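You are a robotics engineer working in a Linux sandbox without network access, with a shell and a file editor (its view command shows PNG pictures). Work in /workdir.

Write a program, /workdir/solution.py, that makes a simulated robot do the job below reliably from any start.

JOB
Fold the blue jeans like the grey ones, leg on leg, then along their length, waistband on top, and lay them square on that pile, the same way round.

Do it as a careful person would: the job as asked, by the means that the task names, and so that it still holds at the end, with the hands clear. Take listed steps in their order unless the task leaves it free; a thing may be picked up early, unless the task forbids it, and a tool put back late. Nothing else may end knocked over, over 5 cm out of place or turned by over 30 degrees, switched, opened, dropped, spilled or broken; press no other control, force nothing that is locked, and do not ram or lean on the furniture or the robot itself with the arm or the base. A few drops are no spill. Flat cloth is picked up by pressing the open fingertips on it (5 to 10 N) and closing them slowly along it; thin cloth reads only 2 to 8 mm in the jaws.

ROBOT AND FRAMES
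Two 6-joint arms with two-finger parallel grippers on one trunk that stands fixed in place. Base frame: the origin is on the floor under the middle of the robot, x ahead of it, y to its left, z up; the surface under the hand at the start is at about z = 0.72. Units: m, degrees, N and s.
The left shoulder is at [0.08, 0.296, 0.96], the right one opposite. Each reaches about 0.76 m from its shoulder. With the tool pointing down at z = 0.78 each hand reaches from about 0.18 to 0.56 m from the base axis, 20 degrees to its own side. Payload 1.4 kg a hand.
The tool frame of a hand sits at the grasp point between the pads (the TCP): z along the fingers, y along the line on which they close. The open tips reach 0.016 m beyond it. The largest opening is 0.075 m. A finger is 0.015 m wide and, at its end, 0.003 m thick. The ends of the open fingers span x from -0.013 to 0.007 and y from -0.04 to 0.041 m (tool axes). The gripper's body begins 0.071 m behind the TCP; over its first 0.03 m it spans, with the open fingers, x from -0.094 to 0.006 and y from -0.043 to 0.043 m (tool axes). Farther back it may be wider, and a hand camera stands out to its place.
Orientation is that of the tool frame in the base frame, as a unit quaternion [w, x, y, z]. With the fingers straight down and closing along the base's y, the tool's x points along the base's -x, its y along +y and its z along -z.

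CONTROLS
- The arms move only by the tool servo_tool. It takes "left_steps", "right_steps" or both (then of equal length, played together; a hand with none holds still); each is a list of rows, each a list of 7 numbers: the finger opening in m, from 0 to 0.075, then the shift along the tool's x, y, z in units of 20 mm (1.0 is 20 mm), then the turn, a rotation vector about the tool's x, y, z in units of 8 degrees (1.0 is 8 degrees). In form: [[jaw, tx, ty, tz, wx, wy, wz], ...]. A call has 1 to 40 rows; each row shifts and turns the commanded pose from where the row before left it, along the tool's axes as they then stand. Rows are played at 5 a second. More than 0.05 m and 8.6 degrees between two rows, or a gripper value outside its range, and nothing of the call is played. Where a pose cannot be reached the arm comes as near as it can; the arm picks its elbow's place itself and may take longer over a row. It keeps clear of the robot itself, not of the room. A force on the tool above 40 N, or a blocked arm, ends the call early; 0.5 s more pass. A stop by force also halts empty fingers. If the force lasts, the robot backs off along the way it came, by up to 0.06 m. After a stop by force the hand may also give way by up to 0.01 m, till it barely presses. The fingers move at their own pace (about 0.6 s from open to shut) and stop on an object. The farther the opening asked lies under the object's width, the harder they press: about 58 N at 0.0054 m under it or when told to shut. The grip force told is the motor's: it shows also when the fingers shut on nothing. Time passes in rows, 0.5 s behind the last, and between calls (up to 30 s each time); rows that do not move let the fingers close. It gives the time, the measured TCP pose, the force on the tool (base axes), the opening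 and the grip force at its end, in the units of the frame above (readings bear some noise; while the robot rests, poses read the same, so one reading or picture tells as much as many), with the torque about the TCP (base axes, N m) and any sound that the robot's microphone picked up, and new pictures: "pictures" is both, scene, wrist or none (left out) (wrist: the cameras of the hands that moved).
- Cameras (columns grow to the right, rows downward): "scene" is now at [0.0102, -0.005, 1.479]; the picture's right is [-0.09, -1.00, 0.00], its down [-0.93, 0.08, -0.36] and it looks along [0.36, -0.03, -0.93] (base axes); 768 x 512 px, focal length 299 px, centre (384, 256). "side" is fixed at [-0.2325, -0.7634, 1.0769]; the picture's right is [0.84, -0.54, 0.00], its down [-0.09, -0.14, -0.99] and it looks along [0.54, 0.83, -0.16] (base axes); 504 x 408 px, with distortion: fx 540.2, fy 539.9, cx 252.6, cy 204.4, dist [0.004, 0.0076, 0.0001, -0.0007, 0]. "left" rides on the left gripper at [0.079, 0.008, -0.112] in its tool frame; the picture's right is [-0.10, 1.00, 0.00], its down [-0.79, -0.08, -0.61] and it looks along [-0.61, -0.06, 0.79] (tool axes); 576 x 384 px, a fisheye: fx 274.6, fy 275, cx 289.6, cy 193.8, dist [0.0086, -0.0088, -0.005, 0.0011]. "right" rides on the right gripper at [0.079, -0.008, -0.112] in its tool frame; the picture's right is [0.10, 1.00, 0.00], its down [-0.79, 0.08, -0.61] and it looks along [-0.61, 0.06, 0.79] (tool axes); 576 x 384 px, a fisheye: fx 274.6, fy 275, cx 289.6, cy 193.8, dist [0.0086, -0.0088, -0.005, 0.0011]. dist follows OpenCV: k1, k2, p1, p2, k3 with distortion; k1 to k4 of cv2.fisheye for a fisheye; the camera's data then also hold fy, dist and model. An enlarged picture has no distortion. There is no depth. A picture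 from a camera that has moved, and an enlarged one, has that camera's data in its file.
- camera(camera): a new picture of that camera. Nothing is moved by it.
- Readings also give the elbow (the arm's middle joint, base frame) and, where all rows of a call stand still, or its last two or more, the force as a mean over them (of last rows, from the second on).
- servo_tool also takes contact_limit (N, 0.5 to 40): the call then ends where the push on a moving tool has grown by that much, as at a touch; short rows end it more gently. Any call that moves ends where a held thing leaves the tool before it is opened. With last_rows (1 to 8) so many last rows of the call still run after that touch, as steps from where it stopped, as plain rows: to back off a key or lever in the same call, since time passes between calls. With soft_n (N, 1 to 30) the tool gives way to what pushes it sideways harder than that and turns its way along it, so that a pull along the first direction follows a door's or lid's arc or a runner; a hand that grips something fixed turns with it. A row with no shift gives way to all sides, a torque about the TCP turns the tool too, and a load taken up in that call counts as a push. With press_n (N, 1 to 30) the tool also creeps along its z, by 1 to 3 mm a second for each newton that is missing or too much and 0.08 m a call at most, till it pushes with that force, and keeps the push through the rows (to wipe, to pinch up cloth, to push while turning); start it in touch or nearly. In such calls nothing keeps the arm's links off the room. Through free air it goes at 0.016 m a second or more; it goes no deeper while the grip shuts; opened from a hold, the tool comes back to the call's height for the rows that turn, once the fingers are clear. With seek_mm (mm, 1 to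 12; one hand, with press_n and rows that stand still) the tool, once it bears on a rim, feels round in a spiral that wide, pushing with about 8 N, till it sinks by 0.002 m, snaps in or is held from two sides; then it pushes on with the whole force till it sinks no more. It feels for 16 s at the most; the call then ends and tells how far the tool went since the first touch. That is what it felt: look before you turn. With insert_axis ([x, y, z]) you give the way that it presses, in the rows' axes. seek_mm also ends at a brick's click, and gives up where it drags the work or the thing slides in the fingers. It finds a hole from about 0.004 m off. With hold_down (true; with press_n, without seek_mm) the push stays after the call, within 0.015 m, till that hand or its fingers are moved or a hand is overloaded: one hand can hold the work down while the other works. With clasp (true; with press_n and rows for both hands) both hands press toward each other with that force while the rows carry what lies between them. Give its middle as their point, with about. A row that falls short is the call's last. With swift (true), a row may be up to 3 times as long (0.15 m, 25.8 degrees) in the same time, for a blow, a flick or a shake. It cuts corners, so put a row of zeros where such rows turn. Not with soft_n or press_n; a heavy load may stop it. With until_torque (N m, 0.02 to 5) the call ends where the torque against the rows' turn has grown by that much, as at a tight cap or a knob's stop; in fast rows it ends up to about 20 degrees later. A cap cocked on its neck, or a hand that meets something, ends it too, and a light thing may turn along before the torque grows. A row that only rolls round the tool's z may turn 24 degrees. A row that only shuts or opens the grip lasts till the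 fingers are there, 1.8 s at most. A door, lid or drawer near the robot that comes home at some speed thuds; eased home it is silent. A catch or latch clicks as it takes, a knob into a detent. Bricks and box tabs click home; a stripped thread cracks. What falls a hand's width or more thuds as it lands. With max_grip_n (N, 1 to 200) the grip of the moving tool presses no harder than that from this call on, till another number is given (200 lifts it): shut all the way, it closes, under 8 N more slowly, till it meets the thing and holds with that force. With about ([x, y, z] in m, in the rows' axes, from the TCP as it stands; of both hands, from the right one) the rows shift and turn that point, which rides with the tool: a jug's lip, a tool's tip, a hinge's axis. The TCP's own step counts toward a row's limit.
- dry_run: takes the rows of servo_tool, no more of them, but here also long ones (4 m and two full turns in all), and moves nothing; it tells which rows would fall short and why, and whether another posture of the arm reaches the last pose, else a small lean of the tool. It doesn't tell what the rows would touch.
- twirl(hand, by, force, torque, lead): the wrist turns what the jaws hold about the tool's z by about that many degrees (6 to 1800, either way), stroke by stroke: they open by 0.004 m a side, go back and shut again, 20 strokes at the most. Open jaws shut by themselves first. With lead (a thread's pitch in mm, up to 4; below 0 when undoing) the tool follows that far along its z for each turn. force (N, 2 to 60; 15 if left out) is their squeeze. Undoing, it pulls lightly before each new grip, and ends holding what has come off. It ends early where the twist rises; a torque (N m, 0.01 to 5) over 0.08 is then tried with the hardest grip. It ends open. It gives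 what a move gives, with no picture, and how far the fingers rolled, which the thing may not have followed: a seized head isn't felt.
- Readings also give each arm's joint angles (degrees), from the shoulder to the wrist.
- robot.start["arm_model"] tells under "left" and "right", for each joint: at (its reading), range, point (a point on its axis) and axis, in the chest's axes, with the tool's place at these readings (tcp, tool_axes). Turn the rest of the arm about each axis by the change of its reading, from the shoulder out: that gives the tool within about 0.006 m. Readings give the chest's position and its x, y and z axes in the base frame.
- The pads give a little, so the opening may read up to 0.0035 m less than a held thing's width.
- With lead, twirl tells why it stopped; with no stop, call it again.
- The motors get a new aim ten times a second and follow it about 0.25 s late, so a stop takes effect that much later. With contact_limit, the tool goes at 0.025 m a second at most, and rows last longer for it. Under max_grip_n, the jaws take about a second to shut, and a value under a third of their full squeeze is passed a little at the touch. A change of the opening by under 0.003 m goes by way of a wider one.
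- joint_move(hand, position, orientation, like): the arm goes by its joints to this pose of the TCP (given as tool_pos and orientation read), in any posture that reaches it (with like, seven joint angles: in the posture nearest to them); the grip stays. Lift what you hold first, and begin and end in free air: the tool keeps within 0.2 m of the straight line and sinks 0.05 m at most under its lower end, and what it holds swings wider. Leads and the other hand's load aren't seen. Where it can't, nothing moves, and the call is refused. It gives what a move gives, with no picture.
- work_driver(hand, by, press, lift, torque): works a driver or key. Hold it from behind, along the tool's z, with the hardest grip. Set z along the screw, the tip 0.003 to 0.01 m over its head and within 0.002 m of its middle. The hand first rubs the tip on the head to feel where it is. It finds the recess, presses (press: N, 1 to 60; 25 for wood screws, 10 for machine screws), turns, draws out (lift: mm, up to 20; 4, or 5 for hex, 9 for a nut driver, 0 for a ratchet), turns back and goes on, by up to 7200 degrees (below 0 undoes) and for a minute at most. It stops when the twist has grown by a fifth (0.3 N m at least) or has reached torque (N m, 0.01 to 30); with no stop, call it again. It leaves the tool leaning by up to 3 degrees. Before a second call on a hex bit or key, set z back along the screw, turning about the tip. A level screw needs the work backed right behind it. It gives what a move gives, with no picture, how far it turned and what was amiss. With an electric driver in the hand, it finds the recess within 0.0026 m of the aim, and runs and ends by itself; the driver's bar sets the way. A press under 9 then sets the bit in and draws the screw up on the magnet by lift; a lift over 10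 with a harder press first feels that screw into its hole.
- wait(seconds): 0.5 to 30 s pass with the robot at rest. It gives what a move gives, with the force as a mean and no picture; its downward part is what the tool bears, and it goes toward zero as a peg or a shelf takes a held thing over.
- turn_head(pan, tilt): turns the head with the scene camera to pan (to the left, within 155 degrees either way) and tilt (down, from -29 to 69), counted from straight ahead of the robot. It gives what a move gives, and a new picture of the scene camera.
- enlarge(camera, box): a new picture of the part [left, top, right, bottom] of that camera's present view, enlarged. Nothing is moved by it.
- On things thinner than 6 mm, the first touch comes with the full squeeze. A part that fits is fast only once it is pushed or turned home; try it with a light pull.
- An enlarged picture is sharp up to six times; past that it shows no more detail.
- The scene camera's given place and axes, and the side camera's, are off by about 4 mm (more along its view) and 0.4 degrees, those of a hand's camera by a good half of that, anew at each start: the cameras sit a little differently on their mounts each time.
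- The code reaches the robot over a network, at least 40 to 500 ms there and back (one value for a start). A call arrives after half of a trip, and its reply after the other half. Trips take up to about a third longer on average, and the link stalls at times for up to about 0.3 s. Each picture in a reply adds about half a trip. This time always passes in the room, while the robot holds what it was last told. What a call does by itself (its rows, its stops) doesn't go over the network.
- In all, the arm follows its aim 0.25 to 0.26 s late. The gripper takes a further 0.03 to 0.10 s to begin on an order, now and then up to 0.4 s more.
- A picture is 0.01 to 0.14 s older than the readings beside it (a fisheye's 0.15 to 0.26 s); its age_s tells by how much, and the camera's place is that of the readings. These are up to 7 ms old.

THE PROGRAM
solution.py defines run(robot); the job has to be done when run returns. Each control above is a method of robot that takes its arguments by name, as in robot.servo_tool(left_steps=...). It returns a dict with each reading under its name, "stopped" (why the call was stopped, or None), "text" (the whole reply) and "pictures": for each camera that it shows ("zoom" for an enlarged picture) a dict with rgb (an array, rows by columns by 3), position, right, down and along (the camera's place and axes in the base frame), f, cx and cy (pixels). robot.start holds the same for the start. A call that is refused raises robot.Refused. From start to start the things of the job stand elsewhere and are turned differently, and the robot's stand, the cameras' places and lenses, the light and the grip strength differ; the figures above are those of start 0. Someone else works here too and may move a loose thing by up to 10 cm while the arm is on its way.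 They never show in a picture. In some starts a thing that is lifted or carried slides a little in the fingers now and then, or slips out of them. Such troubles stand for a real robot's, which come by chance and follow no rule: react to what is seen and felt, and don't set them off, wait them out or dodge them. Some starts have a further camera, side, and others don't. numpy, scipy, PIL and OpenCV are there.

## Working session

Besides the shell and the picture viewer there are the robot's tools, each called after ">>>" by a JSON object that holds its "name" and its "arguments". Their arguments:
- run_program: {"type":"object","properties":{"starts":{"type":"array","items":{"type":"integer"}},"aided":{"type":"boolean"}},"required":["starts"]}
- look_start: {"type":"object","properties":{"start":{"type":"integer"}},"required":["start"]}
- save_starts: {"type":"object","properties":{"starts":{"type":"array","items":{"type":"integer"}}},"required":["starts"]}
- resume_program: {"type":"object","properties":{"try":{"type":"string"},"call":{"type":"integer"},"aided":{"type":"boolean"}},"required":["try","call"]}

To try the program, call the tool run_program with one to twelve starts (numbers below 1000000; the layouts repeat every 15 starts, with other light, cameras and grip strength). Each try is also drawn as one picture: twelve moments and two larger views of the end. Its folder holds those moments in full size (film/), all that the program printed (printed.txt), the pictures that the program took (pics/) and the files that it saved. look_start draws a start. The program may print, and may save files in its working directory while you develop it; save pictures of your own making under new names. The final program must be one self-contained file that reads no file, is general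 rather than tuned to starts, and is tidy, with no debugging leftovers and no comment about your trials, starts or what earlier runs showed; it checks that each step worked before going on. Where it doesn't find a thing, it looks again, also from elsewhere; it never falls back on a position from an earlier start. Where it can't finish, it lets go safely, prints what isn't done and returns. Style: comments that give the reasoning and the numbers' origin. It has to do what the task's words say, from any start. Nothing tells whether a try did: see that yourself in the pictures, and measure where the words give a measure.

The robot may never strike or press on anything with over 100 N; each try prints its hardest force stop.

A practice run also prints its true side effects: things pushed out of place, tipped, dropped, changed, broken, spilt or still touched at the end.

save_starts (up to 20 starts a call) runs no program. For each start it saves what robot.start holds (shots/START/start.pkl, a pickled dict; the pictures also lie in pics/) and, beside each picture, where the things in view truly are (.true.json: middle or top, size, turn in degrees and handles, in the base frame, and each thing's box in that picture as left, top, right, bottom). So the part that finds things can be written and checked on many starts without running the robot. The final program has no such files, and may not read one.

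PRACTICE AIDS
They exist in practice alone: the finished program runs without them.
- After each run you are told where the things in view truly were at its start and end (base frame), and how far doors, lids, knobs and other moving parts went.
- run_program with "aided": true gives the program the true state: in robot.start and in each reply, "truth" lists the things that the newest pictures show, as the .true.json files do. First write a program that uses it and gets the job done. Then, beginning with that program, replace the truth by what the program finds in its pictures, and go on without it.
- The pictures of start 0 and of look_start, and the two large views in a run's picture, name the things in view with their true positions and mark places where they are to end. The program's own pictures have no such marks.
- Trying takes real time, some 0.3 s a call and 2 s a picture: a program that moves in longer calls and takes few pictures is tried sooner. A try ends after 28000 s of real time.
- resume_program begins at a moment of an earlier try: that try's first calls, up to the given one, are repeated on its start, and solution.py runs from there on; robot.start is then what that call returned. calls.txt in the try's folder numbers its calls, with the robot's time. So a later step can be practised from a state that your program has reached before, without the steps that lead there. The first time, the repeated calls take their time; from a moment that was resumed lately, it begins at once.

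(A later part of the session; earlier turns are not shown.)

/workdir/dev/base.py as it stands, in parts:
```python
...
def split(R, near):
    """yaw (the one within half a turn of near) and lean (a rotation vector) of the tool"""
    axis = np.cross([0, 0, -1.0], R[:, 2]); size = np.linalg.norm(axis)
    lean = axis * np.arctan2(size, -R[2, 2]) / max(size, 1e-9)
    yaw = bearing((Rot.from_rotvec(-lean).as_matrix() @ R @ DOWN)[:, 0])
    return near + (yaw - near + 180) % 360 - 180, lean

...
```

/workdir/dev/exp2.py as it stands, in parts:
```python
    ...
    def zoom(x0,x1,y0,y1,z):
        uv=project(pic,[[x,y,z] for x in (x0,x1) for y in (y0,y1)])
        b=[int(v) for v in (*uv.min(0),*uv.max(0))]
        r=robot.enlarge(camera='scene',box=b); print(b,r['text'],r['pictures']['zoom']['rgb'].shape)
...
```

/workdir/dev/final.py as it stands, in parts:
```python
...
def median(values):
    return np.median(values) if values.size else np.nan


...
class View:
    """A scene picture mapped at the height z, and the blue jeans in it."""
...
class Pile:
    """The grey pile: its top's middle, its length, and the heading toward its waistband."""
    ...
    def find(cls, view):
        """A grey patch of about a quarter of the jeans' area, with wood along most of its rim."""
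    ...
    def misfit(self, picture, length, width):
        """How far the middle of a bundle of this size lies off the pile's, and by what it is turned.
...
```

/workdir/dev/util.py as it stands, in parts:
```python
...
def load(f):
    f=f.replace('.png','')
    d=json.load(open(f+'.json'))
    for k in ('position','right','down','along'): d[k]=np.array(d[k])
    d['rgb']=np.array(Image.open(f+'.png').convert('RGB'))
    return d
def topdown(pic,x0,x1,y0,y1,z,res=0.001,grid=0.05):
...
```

View /workdir/pics/strip074.png

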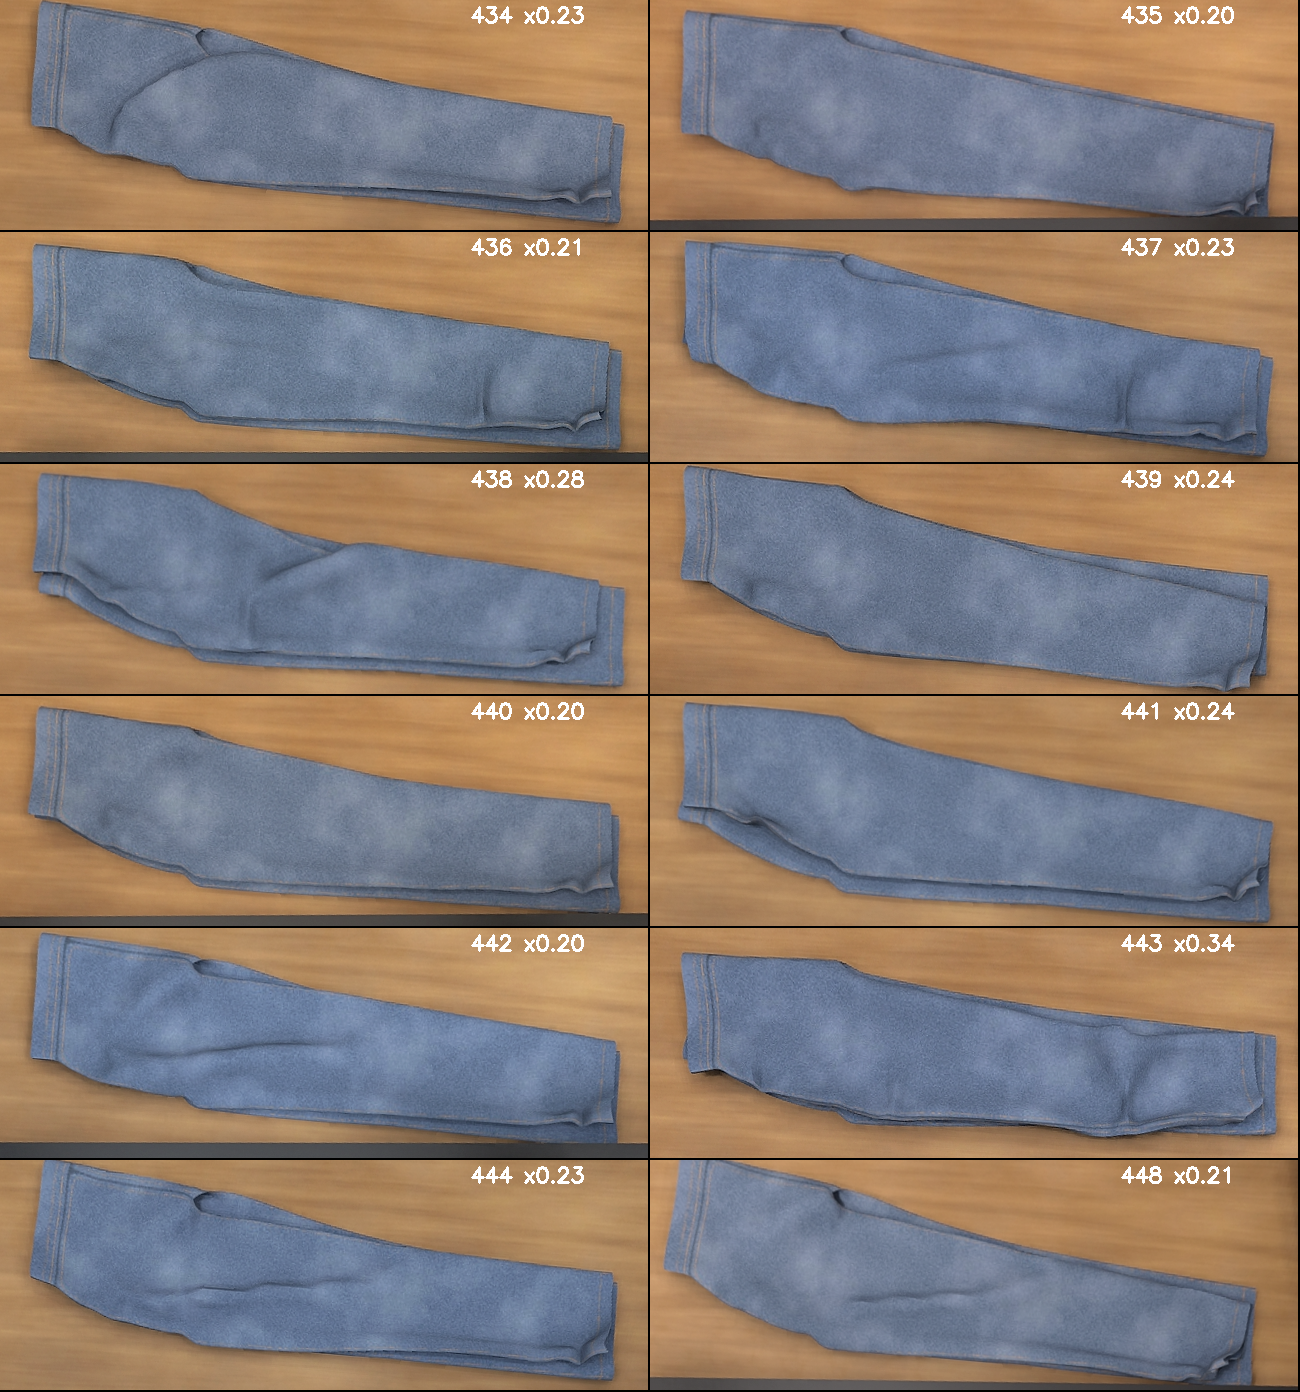

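```bash
cd /workdir/dev && cat f4.py
```

```text
# ------------------------------------------------------------------------ step 2: along their length

# Shares of the radius along and up: a half circle, 12 % low, so that the cloth stays slack. The
# heavy waist comes down taut instead: its fold rolls on only while the cloth is in the air.
RISE = ((0.1, 0.3), (0.4, 0.65), (0.8, 0.88))
ARCH = {"right": RISE + ((1.2, 0.85), (1.55, 0.62), (1.8, 0.35), (2.0, 0.0)),
        "left": RISE + ((1.2, 0.9), (1.55, 0.78), (1.8, 0.55), (1.95, 0.27), (2.0, 0.0))}
ROLL_OUT = 0.06  # let go, the waistband ends this far ahead of the fingers: the grip's depth and its bend


def swing(rig, h, start, goal, yaw):
    """Poses that fold an end over. The fingers lead by 15 degrees going up and trail coming down."""
    radius, ahead = np.linalg.norm(level(goal - start)) / 2, bearing(goal - start)
    way = []
    for along, height in ARCH[h]:
        tip = start + (goal - start) * along / 2 + up(height * radius)
        toward = ahead if h == "left" and along > 1 else None  # stretching across, it leans square to the fold
        way.append(rig.arm[h].pose(tip, leaned(downward(yaw), 15 * (1 - along), ahead), toward, 50))
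    return way


def fold_hems(rig, legs, shorten):
    """Scoop up both hems, four layers and over 3 mm, and fold them in to shorten the jeans so much.

    The top hem may lie 2 cm short, and the pleat has creased its near half: grip deep, past the middle.
    """
    depth = 0.045
    grip = end_scoop(rig, "right", legs, legs.across(legs.end - 0.03).mean() + 0.015, 1,
                     depth=depth, opening=0.065, moves=((0, 0.012), (0, -0.03), (0.005, 0.015), (0, -0.025)),
                     least=0.003, roll=12, squeeze=2.5)
    pick_up(rig, {"right": grip})
    # The grip travels twice its distance from the fold, whose bend takes up 18 mm more.
    goal = grip.held - legs.S * 2 * (shorten - depth + 0.018) + up(0.012)
    way = swing(rig, "right", grip.held, goal, legs.head + 90)
    rig.carry({"right": way}, step=0.025, rest=1)
    release(rig, {"right": way[-1]}, -legs.S, 0.03, 0.03)


def fold_waist(rig, legs, goal):
    """Carry the waistband, which the left hand holds, over to the goal short of the hems' fold.

    The next grip holds both band and fold only if they end within about 2 cm of each other, the band
    rather 5 mm short, since the lower layers have the longer way into the jaws. Arm and scene camera
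    may differ by 2 cm and the jeans may slide, so the hand's camera measures the gap. If it is off,
    lift the waist and bring it down anew: pushing would only drag the whole bundle.
    """
    start = rig.hand["left"].aim[0] - up(0.02)
    way = swing(rig, "left", start, goal, legs.head + 90)
    for tries_left in reversed(range(TRIES)):
        way[-1] = rig.arm["left"].pose(goal, leaned(downward(legs.head + 90), -5, legs.head), legs.head, 50)
        rig.carry({"left": way}, step=0.025, rest=2, pictures="wrist")
        band_end = level(rig.tip("left") + legs.S * ROLL_OUT) + up(TABLE + 0.01)
        # The fold lies on the fingers' near side. The band's flap may cover it in places, which only adds.
        short = min(edge_error(rig.reply["pictures"]["left"], band_end - legs.T * aside, legs.S)
                    for aside in (0.02, 0.045, 0.07)) - 0.005
        log('  gap %.4f' % short, 'w', rig.width('left'), 'short of goal %.3f' % ((goal - rig.tip('left')) @ legs.S), goal, rig.tip('left'))  #D
        if abs(short) < 0.018 or not tries_left:
            break
        rig.carry({"left": way[-2:-6:-1]}, step=0.025)
        goal = goal + legs.S * short
        way = swing(rig, "left", start, goal, legs.head + 90)[len(RISE) + 1:]
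    release(rig, {"left": way[-1]}, legs.S, 0.04, 0.02)


def wrist_plan(rig, end, head, pile):
    """For a bundle with this end and heading: (degrees missing, half turn or none) for the right wrist.

    The wrist has to take the bundle's end and to turn it to the pile's heading within its range.
    """
    arm, plans = rig.arm["right"], []
    for flip in (0, 180):
        scoop = turned(downward(head + 90 + flip), heading(head + 90), 20)
        taking = arm.reach(end - heading(head) * 0.04 + up(0.01), scoop, most=24)[1]
        hanging = pile.centre - heading(pile.head) * pile.length / 2 + up(TABLE + pile.length)
        laying = arm.reach(hanging, downward(pile.head + 90 + flip), pile.head, elbow=Arm.ELBOW)[1]
        plans.append((max(taking, laying), flip))
    return min(plans)


def near_line(legs):
    return np.median(legs.edges(0.55, 0.95)[1])


def fold_length(rig, jeans, pile):
    """Fold the hems in till the jeans are twice as long as the pile, then the waist over them.

    The left hand holds the waistband throughout, so it can draw the jeans along the table: away
    from the pile, and to where both hands reach what they have to.
    """
    # Rolled steeply and pressing lightly, the outer finger gets under the stiff band. Its four layers
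    # are 4 to 8.5 mm; more means that it is crumpled in the jaws. Further tries stay near its middle:
    # held near the edge where its two halves join, their free corners flop over.
    grip = end_scoop(rig, "left", jeans, jeans.across(jeans.start + 0.025).mean() + 0.005, -1,
                     depth=0.05, opening=0.07, moves=((0, -0.012), (0, 0.018), (0.005, -0.024), (0, 0.012)),
                     least=0.004, most=0.0085, roll=22, squeeze=2)
    pick_up(rig, {"left": grip})
    # The grip is to land as far from the near edge as it lies now, but on the calf, which is 14 cm wide.
    inside = min(grip.hold @ jeans.T - near_line(jeans) - 0.005, 0.13)
    legs, pulled = jeans, 0.035  # the hand goes that far before the hems follow: slack, and soft joints

    def pull(distance):
        """Draw the jeans waist first. Long pulls veer out, along the arm's reach."""
        nonlocal legs, pulled
        pulled += distance
        tip = grip.held - jeans.S * pulled + jeans.T * 0.14 * distance * (distance > 0.1) + up(0.02)
        rig.carry({"left": [rig.arm["left"].pose(tip, grip.set, jeans.head + 180, 50)]}, step=0.02, rest=1)
        legs = legs_outline(look(rig, ["right"]).blue, legs.head)

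    def landing():
        """Where the band's grip comes down for the band to end at the hems' fold."""
        near = near_line(legs)
        return legs.at(legs.along(near + 0.09)[1] - ROLL_OUT, near + inside, 0.025)

    # The rolled right hand needs 8 cm between the hems and the pile, over the depth of its body.
    for _ in range(TRIES):
        hem = legs.at(legs.end, legs.across(legs.end - 0.03).mean())
        beside, beyond = (pile.points - hem) @ legs.T, (pile.points - hem) @ legs.S
        room = beyond[(beside > -0.03) & (beside < 0.11)].min(initial=1)
        log('  room %.3f' % room)  #D
        if room > 0.08:
            break
        pull(0.1 - room)
    wanted = legs.end - jeans.length + 2 * pile.length + 0.005  # where the hems' fold is to lie
    for tries in range(TRIES + 1):
        log('  extra %.3f head %.1f' % (legs.end - wanted, legs.head))  #D
        if legs.end - wanted < 0.09:  # under twice the grip's depth there is nothing to fold
            break
        if tries == TRIES:
            raise Stuck("the hems can't be folded in")
        attempt(fold_hems, rig, legs, legs.end - wanted, hands=["right"])
        legs = legs_outline(look(rig, ["right"]).blue, legs.head)

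    # The shortest pull after which the left hand reaches the fold and the right wrist lacks 15
    # degrees at most, which the soft bundle forgives. Past 0.37 m the waist would leave its reach.
    plans = []
    for distance in np.arange(0, 0.37 - pulled, 0.025):
        fold = landing() + legs.S * (ROLL_OUT - distance)
        if not rig.arm["left"].reach(fold, downward(legs.head + 90), legs.head, 28, 50)[1]:
            plans.append((max(wrist_plan(rig, fold - legs.T * 0.025 - up(0.025), legs.head, pile)[0], 15), distance))
            if plans[-1][0] == 15:
                break
    distance = min(plans, default=(0, 0.37 - pulled))[1]
    log('  pull %.3f' % distance, str(np.round(plans, 2).tolist()))  #D
    if distance > 0:
        pull(distance)

    fold_waist(rig, legs, landing())


def checked_bundle(rig, view, head, pile):
    """The outline of the folded jeans, if they are of the pile's size and have the waistband on top."""
    bundle = Outline(view.blue, head).aligned(0.15, 0.85)
    width = np.ptp(bundle.t)
    log('bundle', bundle.length, bundle.area, width, bundle.head)  #D
    if abs(bundle.length - pile.length) > pile.length / 3 or width > pile.length:
        raise Stuck("the folded jeans are not of the pile's size")
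    end = bundle.at(bundle.end, bundle.across(bundle.end - 0.05).mean(), Pile.HEIGHT / 2)
    if not waistband_seen(rig.enlarge(view), end, bundle.head):
        raise Stuck("the waistband is not to be seen on top of the folded jeans")
    return bundle


def in_thirds(rig, jeans, pile):
    """Returns the outline of the bundle; s runs toward its waistband."""
    for _ in range(TRIES):
        attempt(fold_length, rig, jeans, pile)
        view = look(rig)
        if Outline(view.blue, jeans.head).length < 1.5 * pile.length:
            break
        jeans = legs_outline(view.blue, jeans.head)
    return checked_bundle(rig, view, jeans.head, pile)


# ----------------------------------------------------------------------------- step 3: onto the pile

def lay_on_pile(rig, bundle, pile):
    """Scoop the bundle at its waistband, let it hang, swing it over the pile and drape it there."""
    arm = rig.arm["right"]
    near, far = np.median(bundle.edges(0.15, 0.6)[1:], axis=1)
    t = (near + far) / 2 - 0.008  # under its weight's middle: the outer seams are the thicker side
    length = bundle.along(t)[1] - bundle.start
    flip = wrist_plan(rig, bundle.at(bundle.start + length, t), bundle.head, pile)[1]
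    # Twelve layers read over 11 mm; less has left out the waistband or the hems' fold, so go deeper.
    # The roll sets the inner finger 23 mm up, on the bundle; steeper, the outer one stubs on the table.
    grip = end_scoop(rig, "right", bundle, t, 1,
                     depth=0.06, opening=JAW, moves=((0.005, 0), (0, 0.012), (0, -0.024), (0, 0.012)),
                     flip=flip, least=0.011, roll=18, squeeze=2.5)
    pick_up(rig, {"right": grip})
    hang = grip.hold @ bundle.S - bundle.start
    aside = grip.hold @ bundle.T - (near + far) / 2
    log('  near far', near, far, 'flip', flip, 'hang', hang, 'aside', aside)  #D

    def holding(tip, yaw, lean, toward=None):
        return arm.pose(tip, leaned(downward(yaw + flip), lean, yaw + 90), toward, elbow=Arm.ELBOW + 1)

    def draping(centre, head):
        """From hanging over the pile's near end, up to its far end, as the cloth lays itself down.

        The bundle's foot is combed 2 cm along the pile first, so that it can't tuck under, and the
        grip ends 23 mm past its place, for the bend that stays between it and the pile.
        """
        last = centre + heading(head) * (hang - length / 2 + 0.023) + heading(head + 90) * aside
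        steps = ((1.0, 1.15), (0.98, 0.93), (0.7, 0.85), (0.42, 0.62), (0.18, 0.33), (0, 0))
        return [holding(last - heading(head) * back * (hang + 0.02) + up(TABLE + Pile.HEIGHT + 0.012 + high * hang),
                        head + 90, 0, pile.head) for back, high in steps]

    def target():
        """Where to aim: a flipped hand twists the cloth 4 degrees to the left."""
        return pile.centre, pile.head - 4 * flip / 180

    def polar(tip, axes):
        azimuth = arm.azimuth(tip)
        return vec(np.linalg.norm(level(tip) - arm.foot), azimuth, tip[2], yaw_and_lean(axes, azimuth)[0])

    # Rise over the bundle, so that it peels off the table instead of being dragged.
    toward = bundle.head + 180 if flip else None
    way = [holding(grip.held - bundle.S * back * hang + up(z), bundle.head + 90, 15, toward)
           for back, z in ((0.05, 0.04), (0.2, 0.55 * hang), (0.25, hang), (0.1, hang + 0.05))]
    rig.carry({"right": way}, step=0.022)
    # Swing about the arm's foot, drawn in to 0.36 m, where the hand can stand upright at this height.
    centre, head = target()
    down = draping(centre, head)
    first, last = polar(*way[-1]), polar(*down[0])
    way = []
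    for share in np.arange(1, 6) / 6:
        radius, azimuth, z, yaw = first + (last - first) * share
        radius = min(radius, 0.36 + (first[0] - 0.36) * (1 - share) ** 3)
        tip = arm.foot + heading(azimuth) * radius + up(z + (last[2] - z) * share)
        way.append(holding(tip, yaw - flip, 15 * (1 - share)))
    rig.carry({"right": way + down[:1]}, step=0.022, rest=5, pictures="scene")  # a second for the swaying
    log('  carried', rig.width('right'))  #D
    if rig.width("right") < 0.85 * grip.least:  # less than the layers can settle to under their weight
        raise Stuck("some layers have slipped out of the fingers, and the jeans have come unfolded")
    if pile.follow(rig.reply["pictures"]["scene"]):
        centre, head = target()
        down = draping(centre, head)
        rig.carry({"right": down[:1]}, step=0.015, rest=4)

    # Measure while still holding on. If it lies over 16 mm or 7 degrees off, lift it and lay it again,
    # making up for most of the error; far larger figures come from a hidden edge, not from the cloth.
    for tries_left in reversed(range(TRIES)):
        rig.carry({"right": down[1:]}, step=0.02, rest=2, pictures="scene")
        off, skew = pile.misfit(rig.reply["pictures"]["scene"], length, far - near)
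        log('  misfit', off, skew, 't', rig.reply['time'])  #D
        distance = np.linalg.norm(off)
        if not tries_left or (distance < 0.016 and abs(skew) < 7) or distance > 0.07 or abs(skew) > 25:
            break
        centre, head = centre - 0.8 * off, head - 0.7 * skew
        rig.carry({"right": down[-2::-1]}, step=0.022)
        down = draping(centre, head)
        rig.carry({"right": down[:1]}, step=0.015, rest=4)

    # Open while going on: the outer finger slides out from under the band, the inner one smooths it.
    tip, axes = down[-1]
    steps = ((0.005, 0), (0.012, 0), (0.02, 0), (0.028, 0.002),
             (0.032, 0.01), (0.034, 0.035), (0.034, 0.07), (0.034, 0.1))
    rig.play({"right": [(tip + heading(head) * on + up(z), axes) for on, z in steps]},
             {"right": [min(JAW, 0.015 * (k + 1)) for k in range(len(steps))]})


def onto_pile(rig, bundle):
    """Lay the bundle on the pile as it stands now, and measure the result with the hands clear."""
    width = np.median(np.ptp(bundle.edges(0.15, 0.6)[1:], axis=0))
    for _ in range(TRIES):
        pile = search(rig, Pile.find, "the grey pile")
        attempt(lay_on_pile, rig, bundle, pile)
        view = look(rig)
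        if view.blue[pile.mask].mean() > 0.3:
            break
        bundle = checked_bundle(rig, view, bundle.head, pile)
    else:
        raise Stuck("the folded jeans can't be carried")
    off, skew = pile.misfit(view.picture, bundle.length, width)
    log('final', off, skew)  #D
    if np.linalg.norm(off) > 0.04 or abs(skew) > 15:
        raise Stuck("they lie %.0f mm and %.0f degrees off the pile" % (1000 * np.linalg.norm(off), abs(skew)))
    end = pile.centre + off + heading(pile.head + skew) * bundle.length / 2 + up(TABLE + Pile.HEIGHT + 0.025)
    if not waistband_seen(rig.enlarge(view), end, pile.head + skew):
        raise Stuck("their waistband is not to be seen on top, over the grey one")
    print("Done: the jeans lie on the pile, %.0f mm and %.0f degrees off it." % (1000 * np.linalg.norm(off), abs(skew)))


def run(robot):
    rig = Rig(robot)
    left_to_do = ["folding leg on leg", "folding along their length", "laying them square on the pile"]
    try:
        rig.park()
        search(rig, Pile.find, "the grey pile")  # no use folding without the pattern to fold to
        jeans = leg_on_leg(rig)
        left_to_do.pop(0)
        bundle = in_thirds(rig, jeans, search(rig, Pile.find, "the grey pile"))
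        left_to_do.pop(0)
        onto_pile(rig, bundle)
    except (Again, Stuck, robot.Refused) as reason:
        print("Not done: %s. Reason: %s." % (", ".join(left_to_do), reason))
        log('GAVE UP', reason)  #D
        for hand in rig.hand.values():
            hand.restart(rig.reply)
        rig.let_go()
```

```bash
cd /workdir/dev && diff bak66/clean66.py bak74/clean74.py; cat mf.sh; for d in /workdir/runs/074_*; do echo $d; cat $d/printed.txt; done; ls /workdir/runs/074_*437*/ /workdir/runs/074_*437*/pics
```

```text
1011c1011,1012
<     A 3 cm pleat takes one or two layers, 2 to 6 mm, and leaves the lower leg lying.
---
>     A 3 cm pleat takes one or two layers, 2 to 6 mm, and leaves the lower leg lying. So short a
>     stretch may not buckle at all: then try half a finger further along the seam.
1020c1021
<                         [(edge, out, 0.008)], 0.0015, [-0.003 * out] * 2, most=0.0065)
---
>                         [(edge, out, 0.008)], 0.0015, [0.008 * along - 0.003 * out] * 2, most=0.0065)
#!/bin/bash
# mf.sh [clean]
cd /workdir/dev; cat f1.py f2.py f3.py f4.py > final.py
if [ "$1" = clean ]; then grep -v '  #D$' final.py > ../solution.py; else cp final.py ../solution.py; fi; python3 -m py_compile ../solution.py
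/workdir/runs/074_start434
Done: the jeans lie on the pile, 6 mm and 3 degrees off it.
/workdir/runs/074_start435
Done: the jeans lie on the pile, 6 mm and 3 degrees off it.
/workdir/runs/074_start436
Done: the jeans lie on the pile, 12 mm and 4 degrees off it.
/workdir/runs/074_start437
Done: the jeans lie on the pile, 29 mm and 2 degrees off it.
/workdir/runs/074_start438
Done: the jeans lie on the pile, 21 mm and 0 degrees off it.
/workdir/runs/074_start439
Done: the jeans lie on the pile, 14 mm and 2 degrees off it.
/workdir/runs/074_start440
Done: the jeans lie on the pile, 3 mm and 1 degrees off it.
/workdir/runs/074_start441
Done: the jeans lie on the pile, 6 mm and 4 degrees off it.
/workdir/runs/074_start442
Done: the jeans lie on the pile, 6 mm and 1 degrees off it.
/workdir/runs/074_start443
Done: the jeans lie on the pile, 14 mm and 2 degrees off it.
/workdir/runs/074_start444
Done: the jeans lie on the pile, 11 mm and 2 degrees off it.
/workdir/runs/074_start448
Done: the jeans lie on the pile, 5 mm and 3 degrees off it.
/workdir/runs/074_start437/:
calls.txt
film
film.png
pics
printed.txt
solution.py

/workdir/runs/074_start437/pics:
000_left.json
000_left.png
000_right.json
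000_right.png
000_scene.json
000_scene.png
000_side.json
000_side.png
002_scene.json
002_scene.png
003_scene.json
003_scene.png
004_scene.json
004_scene.png
008_left.json
008_left.png
008_right.json
008_right.png
010_left.json
010_left.png
010_right.json
010_right.png
013_right.json
013_right.png
019_left.json
019_left.png
022_left.json
022_left.png
026_scene.json
026_scene.png
037_scene.json
037_scene.png
038_zoom.json
038_zoom.png
045_scene.json
045_scene.png
046_zoom.json
046_zoom.png
053_scene.json
053_scene.png
054_zoom.json
054_zoom.png
057_right.json
057_right.png
060_right.json
060_right.png
068_scene.json
068_scene.png
069_zoom.json
069_zoom.png
076_scene.json
076_scene.png
077_zoom.json
077_zoom.png
078_scene.json
078_scene.png
081_left.json
081_left.png
086_scene.json
086_scene.png
089_right.json
089_right.png
091_right.json
091_right.png
099_scene.json
099_scene.png
101_scene.json
101_scene.png
102_left.json
102_left.png
106_scene.json
106_scene.png
107_zoom.json
107_zoom.png
108_scene.json
108_scene.png
111_right.json
111_right.png
114_right.json
114_right.png
119_scene.json
119_scene.png
120_scene.json
120_scene.png
121_scene.json
121_scene.png
124_scene.json
124_scene.png
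125_zoom.json
125_zoom.png
```

```bash
cd /workdir/dev && grep -n "class Pile" -A175 f2.py f1.py f3.py | cut -d- -f3- | head -220; for s in 437 438 443; do echo $s; tail -14 /workdir/runs/074_start$s/calls.txt | cut -c1-160; done
```

```text
f2.py:233:class Pile:
    """The grey pile: its top's middle, its length, and the heading toward its waistband."""

    HEIGHT = 0.054  # two pairs in thirds, of twelve layers each

    def __init__(self, picture, mask, tint):
        # The mask holds the pile's sides too. A cell of the top has its foot within the mask as well.
        camera = np.asarray(picture["position"])
        feet = camera + (GRID - camera) * (TABLE + self.HEIGHT - camera[2]) / (TABLE - camera[2])
        cells = ((feet - GRID[0, 0]) / CELL).astype(np.float32)
        top = mask & (cv2.remap(mask.astype(np.uint8), cells[..., 1], cells[..., 0], cv2.INTER_NEAREST) > 0)
        self.mask, self.points, self.tint = mask, GRID[top], np.median(tint[top])
        centre, sides, angle = cv2.minAreaRect(self.points[:, :2].astype(np.float32))
        head = (angle + 90 * (sides[0] < sides[1]) + 90) % 180 - 90
        # That test cuts off the rounded ends: 6 mm of the far one, 16 mm of the one that faces the camera.
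        centre = vec(*centre, 0)
        self.centre, self.length = centre - 0.005 * heading(head), max(sides) + 0.022
        # The waistband's orange stitching makes its end, the last 4 cm, the less blue one.
        along, across = (GRID - centre) @ heading(head), (GRID - centre) @ heading(head + 90)
        bands = [(np.abs(sign * along - max(sides) / 2 + 0.022) < 0.016) & (np.abs(across) < 0.04) for sign in (1, -1)]
        ahead, behind = (np.percentile(tint[band], 25) for band in bands)
        self.head = head if ahead < behind else head - 180
        log('pile', self.centre, self.head, self.length, [ahead, behind])  #D

    @classmethod
    def find(cls, view):
        """A grey patch of about a quarter of the jeans' area, with wood along most of its rim."""
        points = GRID + up(TABLE + cls.HEIGHT)
        tint, green = tint_at(view.picture, points), tint_at(view.picture, points, (-1, 2, -1))
        wood = tint < view.wood + NOT_WOOD - 0.1
        grey = (tint > view.wood + NOT_WOOD) & (green < median(green[wood]) + 0.12)  # not the green desk
        best, best_share = None, 0.5
        for mask in patches(grey, 0.008):
            if area_of(mask) < 0.025:
                break
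            rim = grown(mask, 0.014) & ~grown(mask, 0.004)
            fits = area_of(mask) < 0.09 and np.median(tint[mask]) < view.wood + BLUE
            if fits and wood[rim].mean() > best_share and not np.isnan(tint[rim]).any():
                best, best_share = mask, wood[rim].mean()
        return None if best is None else cls(view.picture, best, tint)

    def follow(self, picture):
        """Whether the pile has been moved, which shows as wood where it stood; if so, follow it.

        The arm and its load hide much of the pile, so its old outline is fitted to the wood alone:
        as little as possible inside it, as much as possible along its rim.
        """
        view = View(picture, TABLE + self.HEIGHT)
        wood = view.tint < view.wood + NOT_WOOD - 0.1
        bared = wood[~grown(~self.mask, 0.008)].mean()
        log('  bared', bared)  #D
        if bared < 0.005:
            return False
        half, sway = round(0.22 / CELL), round(0.12 / CELL)  # it may have gone 10 cm either way
        row, column = (self.centre - GRID[0, 0])[:2] / CELL
        pattern = np.float32(grown(self.mask, 0.014)) - 4 * np.float32(self.mask)
        pattern = cv2.getRectSubPix(pattern, (2 * half + 1,) * 2, (column, row))
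        around = cv2.getRectSubPix(np.float32(wood), (2 * (half + sway) + 1,) * 2, (column, row))
        fits = []
        for turn in range(-30, 31, 2):
            matrix = cv2.getRotationMatrix2D((half, half), turn, 1)
            scores = cv2.matchTemplate(around, cv2.warpAffine(pattern, matrix, pattern.shape), cv2.TM_CCORR)
            fits.append((scores.max(), turn, *np.unravel_index(scores.argmax(), scores.shape)))
        _, turn, i, j = max(fits)
        matrix = cv2.getRotationMatrix2D((column, row), turn, 1) + [[0, 0, j - sway], [0, 0, i - sway]]
        self.mask = cv2.warpAffine(np.uint8(self.mask), matrix, self.mask.shape[::-1]) > 0
        self.centre, self.head = self.centre + vec(i - sway, j - sway, 0) * CELL, self.head + turn
        log('  MOVED', self.centre, self.head)  #D
        return True

    def misfit(self, picture, length, width):
        """How far the middle of a bundle of this size lies off the pile's, and by what it is turned.

        Only its left edge and its near end are measured: the arm may hide the rest.
        """
        height = self.HEIGHT + 0.014  # half-way up the bundle
        view = View(picture, TABLE + height)
        blue = largest(view.blue & (view.tint > (self.tint + view.denim) / 2), 0.004)
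        if area_of(blue) < length * width / 5:
            raise Again("the jeans are not to be seen on the pile")
        bundle = Outline(blue, self.head)
        run = np.linspace(0.035, 0.16, 11)  # past the rounded corner and short of the hand
        slope, left = np.polyfit(run - length / 2, [bundle.across(bundle.start + d, 0.003)[1] for d in run], 1)
        t = left - slope * length / 2 - 0.02
        near = bundle.along(t)[0]
        middle = near + slope * (width / 2 - 0.02) + length / 2
        # Wood and the pile's end have at most 70 % of denim's blue light, the white arm has more than
        # denim. If it lies right behind that end, it hides the true one, which may well be in place.
        light = tint_at(picture, GRID + up(TABLE + height), (0, 0, 1))
        behind = np.linalg.norm(GRID - level(bundle.at(near - 0.01, t)), axis=-1) < 0.004
        log('  behind %.2f' % (median(light[behind]) - median(light[blue])))  #D
        if median(light[behind]) > median(light[blue]) - 0.15:
            middle = min(middle, self.centre @ bundle.S)
        return level(bundle.at(middle, left - width / 2)) - self.centre, np.degrees(np.arctan(slope))


437
89 206.5 s servo_tool
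90 208.6 s servo_tool
91 210.1 s servo_tool
92 212.1 s servo_tool
93 215.9 s servo_tool
94 217.3 s servo_tool
95 220.8 s servo_tool
96 229.6 s servo_tool
97 232.2 s servo_tool
98 237.7 s servo_tool
99 240.3 s servo_tool
100 245.1 s servo_tool
101 245.3 s camera
102 245.6 s enlarge
438
83 201.7 s servo_tool
84 205.4 s servo_tool
85 212.8 s servo_tool
86 218.7 s servo_tool
87 223.7 s servo_tool
88 225.8 s servo_tool
89 231.5 s servo_tool
90 236.5 s servo_tool
91 238.4 s servo_tool
92 244.1 s servo_tool
93 246.9 s servo_tool
94 253.6 s servo_tool
95 253.9 s camera
96 254.6 s enlarge
443
98 224.9 s servo_tool
99 227.0 s servo_tool
100 230.6 s servo_tool
101 232.1 s servo_tool
102 235.5 s servo_tool
103 242.0 s servo_tool
104 247.4 s servo_tool
105 252.0 s servo_tool
106 253.8 s servo_tool
107 259.1 s servo_tool
108 261.4 s servo_tool
109 267.0 s servo_tool
110 267.1 s camera
111 267.5 s enlarge
```

```bash
cd /workdir/dev && cat fin.py util.py; ls -t | head -40
```

```text
# fin.py run : the last zoom of each start at pile height, with the true pile outline
from util import *
import sys,re
T={0:(.358,-.507,-88),1:(.349,-.503,-76),2:(.398,-.686,-96),3:(.408,-.523,-92),4:(.423,-.393,-100),5:(.375,-.574,-112),6:(.413,-.549,-87),7:(.364,-.58,-100),8:(.506,-.446,-105),9:(.381,-.554,-91),10:(.405,-.505,-108),11:(.466,-.465,-111),12:(.393,-.493,-94),13:(.382,-.49,-81),14:(.394,-.619,-93)}
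ims=[]; res=0.0011
for d in sorted(glob.glob(f'/workdir/runs/{sys.argv[1]}_*'),key=lambda d:int(re.findall(r'start(\d+)',d)[0])):
    k=int(re.findall(r'start(\d+)',d)[0]); p=load(sorted(glob.glob(d+'/pics/*zoom.png'))[-1])
    c=T[k%15][:2]; h=np.radians(T[k%15][2]+90)
    a=topdown(p,c[0]-0.2,c[0]+0.2,c[1]-0.19,c[1]+0.19,0.795,res,grid=0)[:362,:344]
    a=np.clip(a*(115/np.median(a[a>0])),0,255).astype(np.uint8)
    D=np.array([np.cos(h),np.sin(h)]); N=np.array([-D[1],D[0]])
    for u,w in ((1,1),(1,-1),(-1,-1),(-1,1)):
        q=u*0.132*D+w*0.1*N; cv2.circle(a,(int((0.19-q[1])/res),int((0.2-q[0])/res)),3,(255,255,0),-1)
    cv2.putText(a,str(k),(4,22),0,0.7,(255,255,255),2); ims.append(np.pad(a,((0,2),(0,2),(0,0))))
while len(ims)%4: ims.append(ims[0]*0)
Image.fromarray(np.vstack([np.hstack(ims[i:i+4]) for i in range(0,len(ims),4)])).save('/workdir/pics/m.png')
from base import *
import json,glob
from PIL import Image
np.set_printoptions(precision=4,suppress=True,linewidth=200)
def load(f):
    f=f.replace('.png','')
    d=json.load(open(f+'.json'))
    for k in ('position','right','down','along'): d[k]=np.array(d[k])
    d['rgb']=np.array(Image.open(f+'.png').convert('RGB'))
    return d
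def topdown(pic,x0,x1,y0,y1,z,res=0.001,grid=0.05):
    X,Y=np.meshgrid(np.arange(x1,x0,-res),np.arange(y1,y0,-res),indexing='ij')
    uv=project(pic,np.stack([X,Y,np.full_like(X,z)],-1)).astype(np.float32)-0.5
    im=cv2.remap(pic['rgb'],uv[...,0],uv[...,1],cv2.INTER_CUBIC)
    if grid:
        for x in np.arange(np.ceil(x0/grid)*grid,x1,grid):
            for y in np.arange(np.ceil(y0/grid)*grid,y1,grid):
                cv2.circle(im,(int(round((y1-y)/res)),int(round((x1-x)/res))),1,(255,255,0),-1)
        for x in np.arange(np.ceil(x0/0.1)*0.1,x1,0.1): cv2.putText(im,'%.1f'%x,(0,int((x1-x)/res)+4),0,0.4,(255,255,0))
        for y in np.arange(np.ceil(y0/0.1)*0.1,y1,0.1): cv2.putText(im,'%.1f'%y,(int((y1-y)/res)-12,12),0,0.4,(255,255,0))
    return im
bak74
final.py
f3.py
x4.py
bak66
over2.py
f4.py
over.py
bak54
f2.py
tmask3.py
tmask2.py
old_final.py
log.txt
tmask.py
x3.py
tdry.py
bak52
tlayp.py
tcalf.py
seqz.py
f1.py
ed.py
hemx.py
mx.sh
hemc.py
fin.py
bak47
bak46
ends.py
bak
tedge3.py
tedge2.py
tedge.py
fake2.py
ba.py
lg.sh
exp1.py
tmis.py
hp.py
```

```bash
cd /workdir/dev && cat tmis.py; cat > tmis2.py <<'E'
import sys,re,glob,numpy as np
from util import load,topdown,Image,cv2
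import final as F
rows=[]
for s in sys.argv[2:]:
    d=glob.glob(f'/workdir/runs/{sys.argv[1]}_start{s}')[0]
    zs=sorted(glob.glob(d+'/pics/*zoom.png')); n0=int(zs[-2].split('/')[-1][:3])
    sc=[f for f in sorted(glob.glob(d+'/pics/*scene.png')) if int(f.split('/')[-1][:3])>n0]
    print(s,[f[-13:] for f in sc])
    pile=F.Pile.find(F.View(load(sc[0])))
    ims=[]
    for f in sc:
        p=load(f)
        if f!=sc[0]:
            try: print(f[-13:],pile.misfit(p,0.268,0.185))
            except Exception as e: print(e)
        c=pile.centre
        a=topdown(p,c[0]-0.2,c[0]+0.22,c[1]-0.17,c[1]+0.17,0.788,0.0015,grid=0)[:278,:225]
        ims.append(np.clip(a*(115/np.median(a[a>0])),0,255).astype(np.uint8))
    while len(ims)<6: ims.append(ims[0]*0)
    rows.append(np.hstack(ims[:6]))
Image.fromarray(np.vstack(rows)).save('/workdir/pics/m.png')
E
python3 tmis2.py 074 437 438 443
```

```text
import glob,sys,re,numpy as np
from util import load
import final as F
out=[]; F.log=lambda *a: out.append(a[0]) if 'behind' in a[0] else None
for d in sorted(sum([glob.glob(f'../runs/{r}_*') for r in sys.argv[1:]],[])):
    L=open(d+'/log.txt').read().split('\n'); n=sum('misfit' in l for l in L); S=sorted(glob.glob(d+'/pics/*scene.png'))
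    if not n: continue
    num=lambda k:[float(x) for x in re.findall(r'-?\d+\.\d*',[l for l in L if l.startswith(k)][-1])]
    pile=F.Pile.find(F.View(load(S[2]))); nf=num('  near far'); res=[]
    for f in S[-n-1:]:
        o,sk=pile.misfit(load(f),num('bundle')[0],nf[1]-nf[0]); res.append('%s (%d %d) %.0f'%(out[-1][9:],*(1000*o[:2]),sk))
    print(d[-3:],int(d[-3:])%15,' | '.join(res))
437 ['108_scene.png', '119_scene.png', '120_scene.png', '121_scene.png', '124_scene.png']
119_scene.png (array([-0.1248, -0.0853,  0.    ]), np.float64(-47.668313064797395))
120_scene.png (array([-0.1686, -0.1476,  0.    ]), np.float64(-58.505801999141596))
121_scene.png (array([0.007 , 0.0032, 0.    ]), np.float64(-6.210407913509035))
124_scene.png (array([0.019 , 0.0094, 0.    ]), np.float64(-1.868888613788877))
438 ['098_scene.png', '109_scene.png', '110_scene.png', '113_scene.png', '116_scene.png', '119_scene.png']
109_scene.png (array([-0.0566, -0.0792,  0.    ]), np.float64(-37.48136076842099))
110_scene.png (array([-0.0308,  0.0242,  0.    ]), np.float64(3.028453633197606))
113_scene.png (array([ 0.0129, -0.0009,  0.    ]), np.float64(-0.22866601367308975))
116_scene.png (array([-0.0226,  0.012 ,  0.    ]), np.float64(1.6899642807116217))
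119_scene.png (array([-0.0232,  0.0101,  0.    ]), np.float64(-0.3749472873397911))
443 ['118_scene.png', '128_scene.png', '129_scene.png', '132_scene.png', '135_scene.png']
128_scene.png (array([-0.0603, -0.0596,  0.    ]), np.float64(-18.82104512583314))
129_scene.png (array([-0.0308,  0.0051,  0.    ]), np.float64(6.607649720032281))
132_scene.png (array([ 0.0101, -0.0084,  0.    ]), np.float64(3.841504149102722))
135_scene.png (array([ 0.0115, -0.0076,  0.    ]), np.float64(1.9800237595178645))
```

View /workdir/pics/m.png

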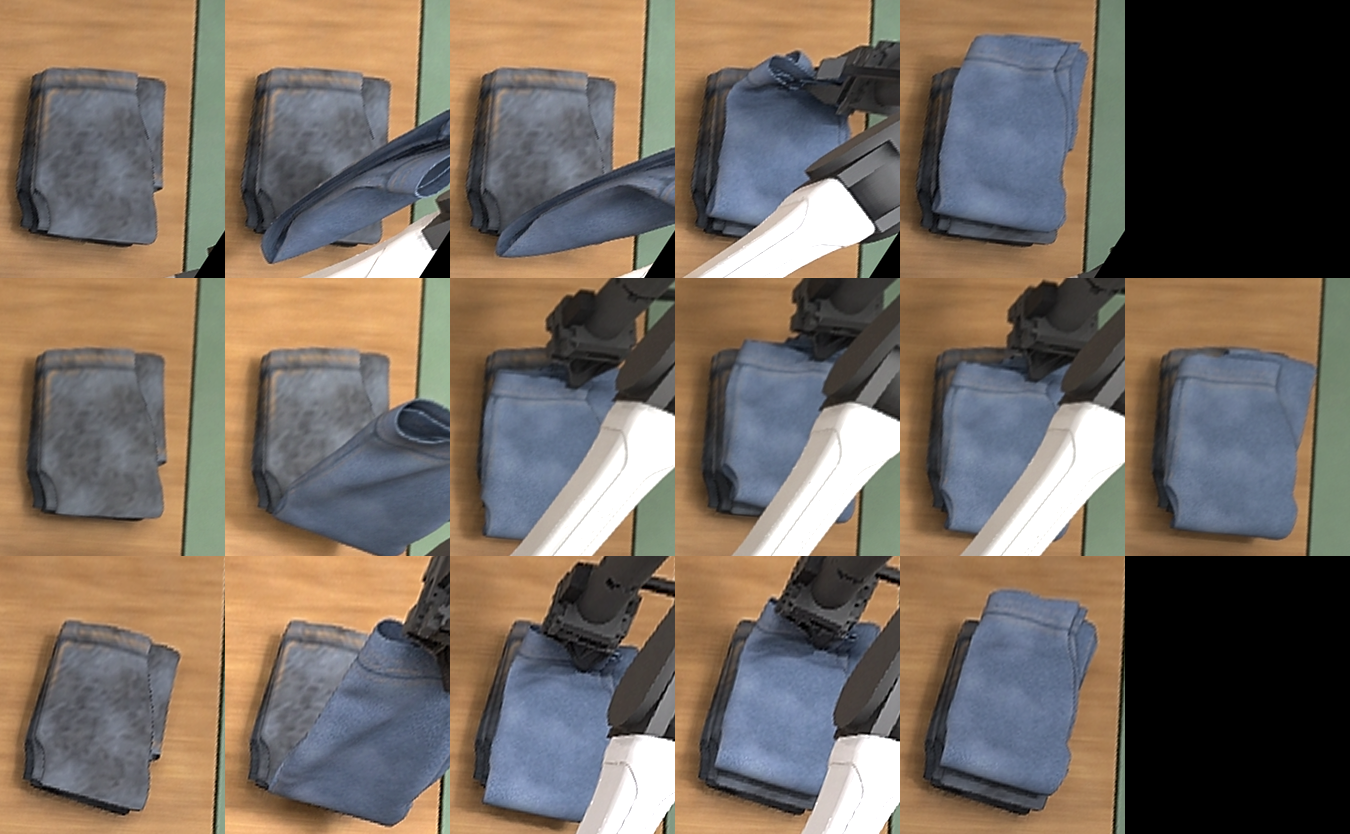

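```bash
cd /workdir/runs && for d in 04[6-9]_* 05* 06*; do [ -f $d/log.txt ] || continue; n=$(grep -c misfit $d/log.txt); [ $n -gt 0 ] || continue; s=${d##*start}; echo "$d L$((${s%%_*}%15)) $(grep 'near far' $d/log.txt | tail -1 | grep -o 'flip [0-9]*') len $(grep '^bundle' $d/log.txt | tail -1 | cut -d' ' -f2) $(grep -E 'misfit|^final' $d/log.txt | sed 's/ t .*//; s/misfit//; s/ 0\. *\]/]/' | tr '\n' '|')"; done 2>/dev/null | cut -c1-230
```

```text
046_start334 L4 flip 0 len 0.2658    [-0.0119  0.0017 ] -1.2401|final [-0.0109  0.0023 ] -1.6828|
046_start335 L5 flip 0 len 0.2617    [-0.013   0.0043 ] -0.4313|final [-0.01    0.0029 ] -1.1847|
046_start336 L6 flip 180 len 0.2746    [ 0.0021 -0.0069 ] -5.4994|final [ 0.0019 -0.0026 ] -6.3877|
046_start337 L7 flip 0 len 0.271    [-0.0061  0.0068 ] -3.767|final [0.002  0.0071] -3.1183|
046_start338 L8 flip 0 len 0.2658    [-0.0164 -0.0069 ] 4.5013|final [-0.0087 -0.007  ] 3.6749|
046_start339 L9 flip 180 len 0.2711    [-0.0029  0.0018 ] -3.8564|final [-0.0028  0.0025 ] -3.2146|
046_start340 L10 flip 0 len 0.2652    [-0.0218  0.0189 ] -0.5855|   [0.0019 0.0012] -0.8528|final [0.0028 0.0011] -2.3695|
046_start341 L11 flip 0 len 0.2671    [-0.0279  0.0123 ] 0.8296|   [ 0.0109 -0.0019 ] 2.4284|final [ 0.0106 -0.0018 ] 1.2253|
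046_start342 L12 flip 0 len 0.2704    [-0.0107  0.0063 ] -6.1635|final [-0.0088  0.0082 ] -5.6864|
046_start343 L13 flip 180 len 0.2842    [0.0176 0.0051] 2.6278|final [0.0162 0.0049] 1.9627|
046_start344 L14 flip 180 len 0.2757    [-0.0011 -0.0025 ] 0.3462|final [0.0075 0.0022] 3.097|
046_start346 L1 flip 180 len 0.2821    [ 0.0005 -0.002  ] 1.0936|final [0.0097 0.0022] 1.7063|
052_start358 L13 flip 180 len 0.2779    [-0.0064  0.0142 ] -7.4124|final [-0.0065  0.0149 ] -6.9911|
052_start359 L14 flip 180 len 0.2755    [-0.002 -0.008 ] -0.9427|final [-0.0026 -0.0079 ] -1.3193|
052_start360 L0 flip 180 len 0.2691    [0.0097 0.0057] 9.0862|   [-0.0016 -0.0002 ] 4.9596|final [-0.0048  0.0018 ] 2.1117|
052_start361 L1 flip 180 len 0.2759    [-0.0062  0.0267 ] 4.5546|   [-0.0025 -0.0012 ] -1.6237|final [-0.01   -0.0001 ] -0.7835|
052_start362 L2 flip 180 len 0.2736    [-0.      0.0034 ] -0.3402|final [0.0086 0.0048] -0.1331|
052_start363 L3 flip 0 len 0.2718    [-0.0107  0.0072 ] -2.5806|final [-0.0046  0.0082 ] -0.3957|
052_start364 L4 flip 0 len 0.2701    [-0.0058  0.0041 ] 6.3441|final [-0.0043  0.0032 ] 5.1196|
052_start365 L5 flip 0 len 0.2685    [ 0.0119 -0.0068 ] 8.9838|   [0.006  0.0008] 3.7526|final [0.0006 0.0018] 2.2915|
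052_start366 L6 flip 180 len 0.278    [-0.     -0.0013 ] -0.4919|final [0.0018 0.0035] 0.7896|
052_start367 L7 flip 0 len 0.2724    [0.0033 0.0039] 4.7522|final [0.0005 0.0017] 2.9692|
052_start368 L8 flip 0 len 0.2608    [-0.0583  0.0103 ] 7.7934|   [ 0.0027 -0.0012 ] 3.6973|final [ 0.0177 -0.004  ] 3.5556|
052_start369 L9 flip 180 len 0.2732    [0.0064 0.0037] 2.2681|final [0.004  0.0056] 1.147|
060_start382 L7 flip 0 len 0.2659    [0.0017 0.0085] 3.5282|final [0.0024 0.0073] 3.0459|
060_start383 L8 flip 0 len 0.2716    [-0.0245  0.0041 ] -1.2776|   [-0.0078  0.0001 ] -0.2849|final [-0.0007 -0.0012 ] 0.177|
060_start384 L9 flip 180 len 0.2753    [0.0005 0.004 ] -3.4677|final [-0.0013  0.0051 ] -4.1182|
060_start385 L10 flip 0 len 0.2648    [-0.0276  0.0188 ] 1.9656|   [0.0055 0.0007] 1.8557|final [ 0.0061 -0.0015 ] 0.8817|
060_start388 L13 flip 180 len 0.2989    [0.0601 0.2502] 47.1177|final [0.0586 0.2577] 49.5274|
060_start389 L14 flip 180 len 0.2664    [-0.0002 -0.0038 ] 4.3717|final [ 0.0065 -0.0017 ] 4.9293|
060_start390 L0 flip 180 len 0.2636    [ 0.     -0.0159 ] 4.2425|final [ 0.0011 -0.0128 ] 5.001|
060_start391 L1 flip 180 len 0.2824    [ 0.0027 -0.01   ] 5.6214|final [ 0.0076 -0.0109 ] 3.9229|
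060_start392 L2 flip 180 len 0.2703    [0.0064 0.0204] 3.7964|   [-0.0037  0.0024 ] -3.2492|final [0.0022 0.0047] -2.1813|
060_start396 L6 flip 180 len 0.2693    [ 0.0087 -0.0177 ] -3.0668|   [ 0.0029 -0.0087 ] 0.303|final [ 0.0037 -0.0072 ] -0.2635|
060_start405 L0 flip 180 len 0.2682    [-0.     -0.0034 ] 11.4393|   [-0.0062 -0.0026 ] 2.4029|final [-0.0026  0.0011 ] 3.4677|
060_start406 L1 flip 180 len 0.2808    [ 0.0002 -0.0009 ] 6.0469|final [ 0.0037 -0.002  ] 6.3611|
065_start388 L13 flip 180 len 0.2813    [-0.0044 -0.0058 ] 1.768|final [-0.0056 -0.0046 ] 1.7519|
065_start407 L2 flip 180 len 0.2815    [ 0.0105 -0.0228 ] -5.7907|   [-0.0075 -0.0025 ] -2.7481|final [0.0058 0.004 ] 1.1338|
065_start408 L3 flip 0 len 0.2678    [-0.0053  0.0098 ] -3.605|final [-0.0028  0.0123 ] -1.8774|
065_start409 L4 flip 0 len 0.2779    [-0.0086 -0.0027 ] 3.0562|final [-0.0061 -0.0016 ] 2.8418|
065_start410 L5 flip 0 len 0.2631    [-0.009  -0.0022 ] 3.0389|final [-0.0063 -0.0046 ] 2.8625|
065_start411 L6 flip 180 len 0.2768    [ 0.0064 -0.0026 ] 5.9182|final [0.0082 0.0028] 6.777|
065_start413 L8 flip 0 len 0.2693    [-0.0332  0.0092 ] 7.3316|   [ 0.021  -0.0078 ] 5.8146|   [-0.0216  0.0148 ] 1.0184|final [-0.0153  0.0115 ] 1.2045|
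065_start416 L11 flip 0 len 0.2654    [-0.0012  0.0062 ] 9.1572|   [-0.0016  0.003  ] 3.5449|final [-0.004   0.0025 ] 1.4004|
065_start417 L12 flip 0 len 0.2769    [ 0.001  -0.0029 ] 0.8215|final [ 0.0035 -0.0033 ] -0.5123|
065_start418 L13 flip 180 len 0.2788    [ 0.0124 -0.003  ] -0.9717|final [0.0137 0.0012] -0.2949|
065_start420 L0 flip 180 len 0.2743    [-0.0102 -0.0209 ] 1.3404|   [-0.0058 -0.005  ] -0.0532|final [ 0.0001 -0.0005 ] 2.7401|
065_start421 L1 flip 180 len 0.2759    [-0.0018  0.0073 ] 5.6048|final [-0.0048  0.0071 ] 1.2329|
```

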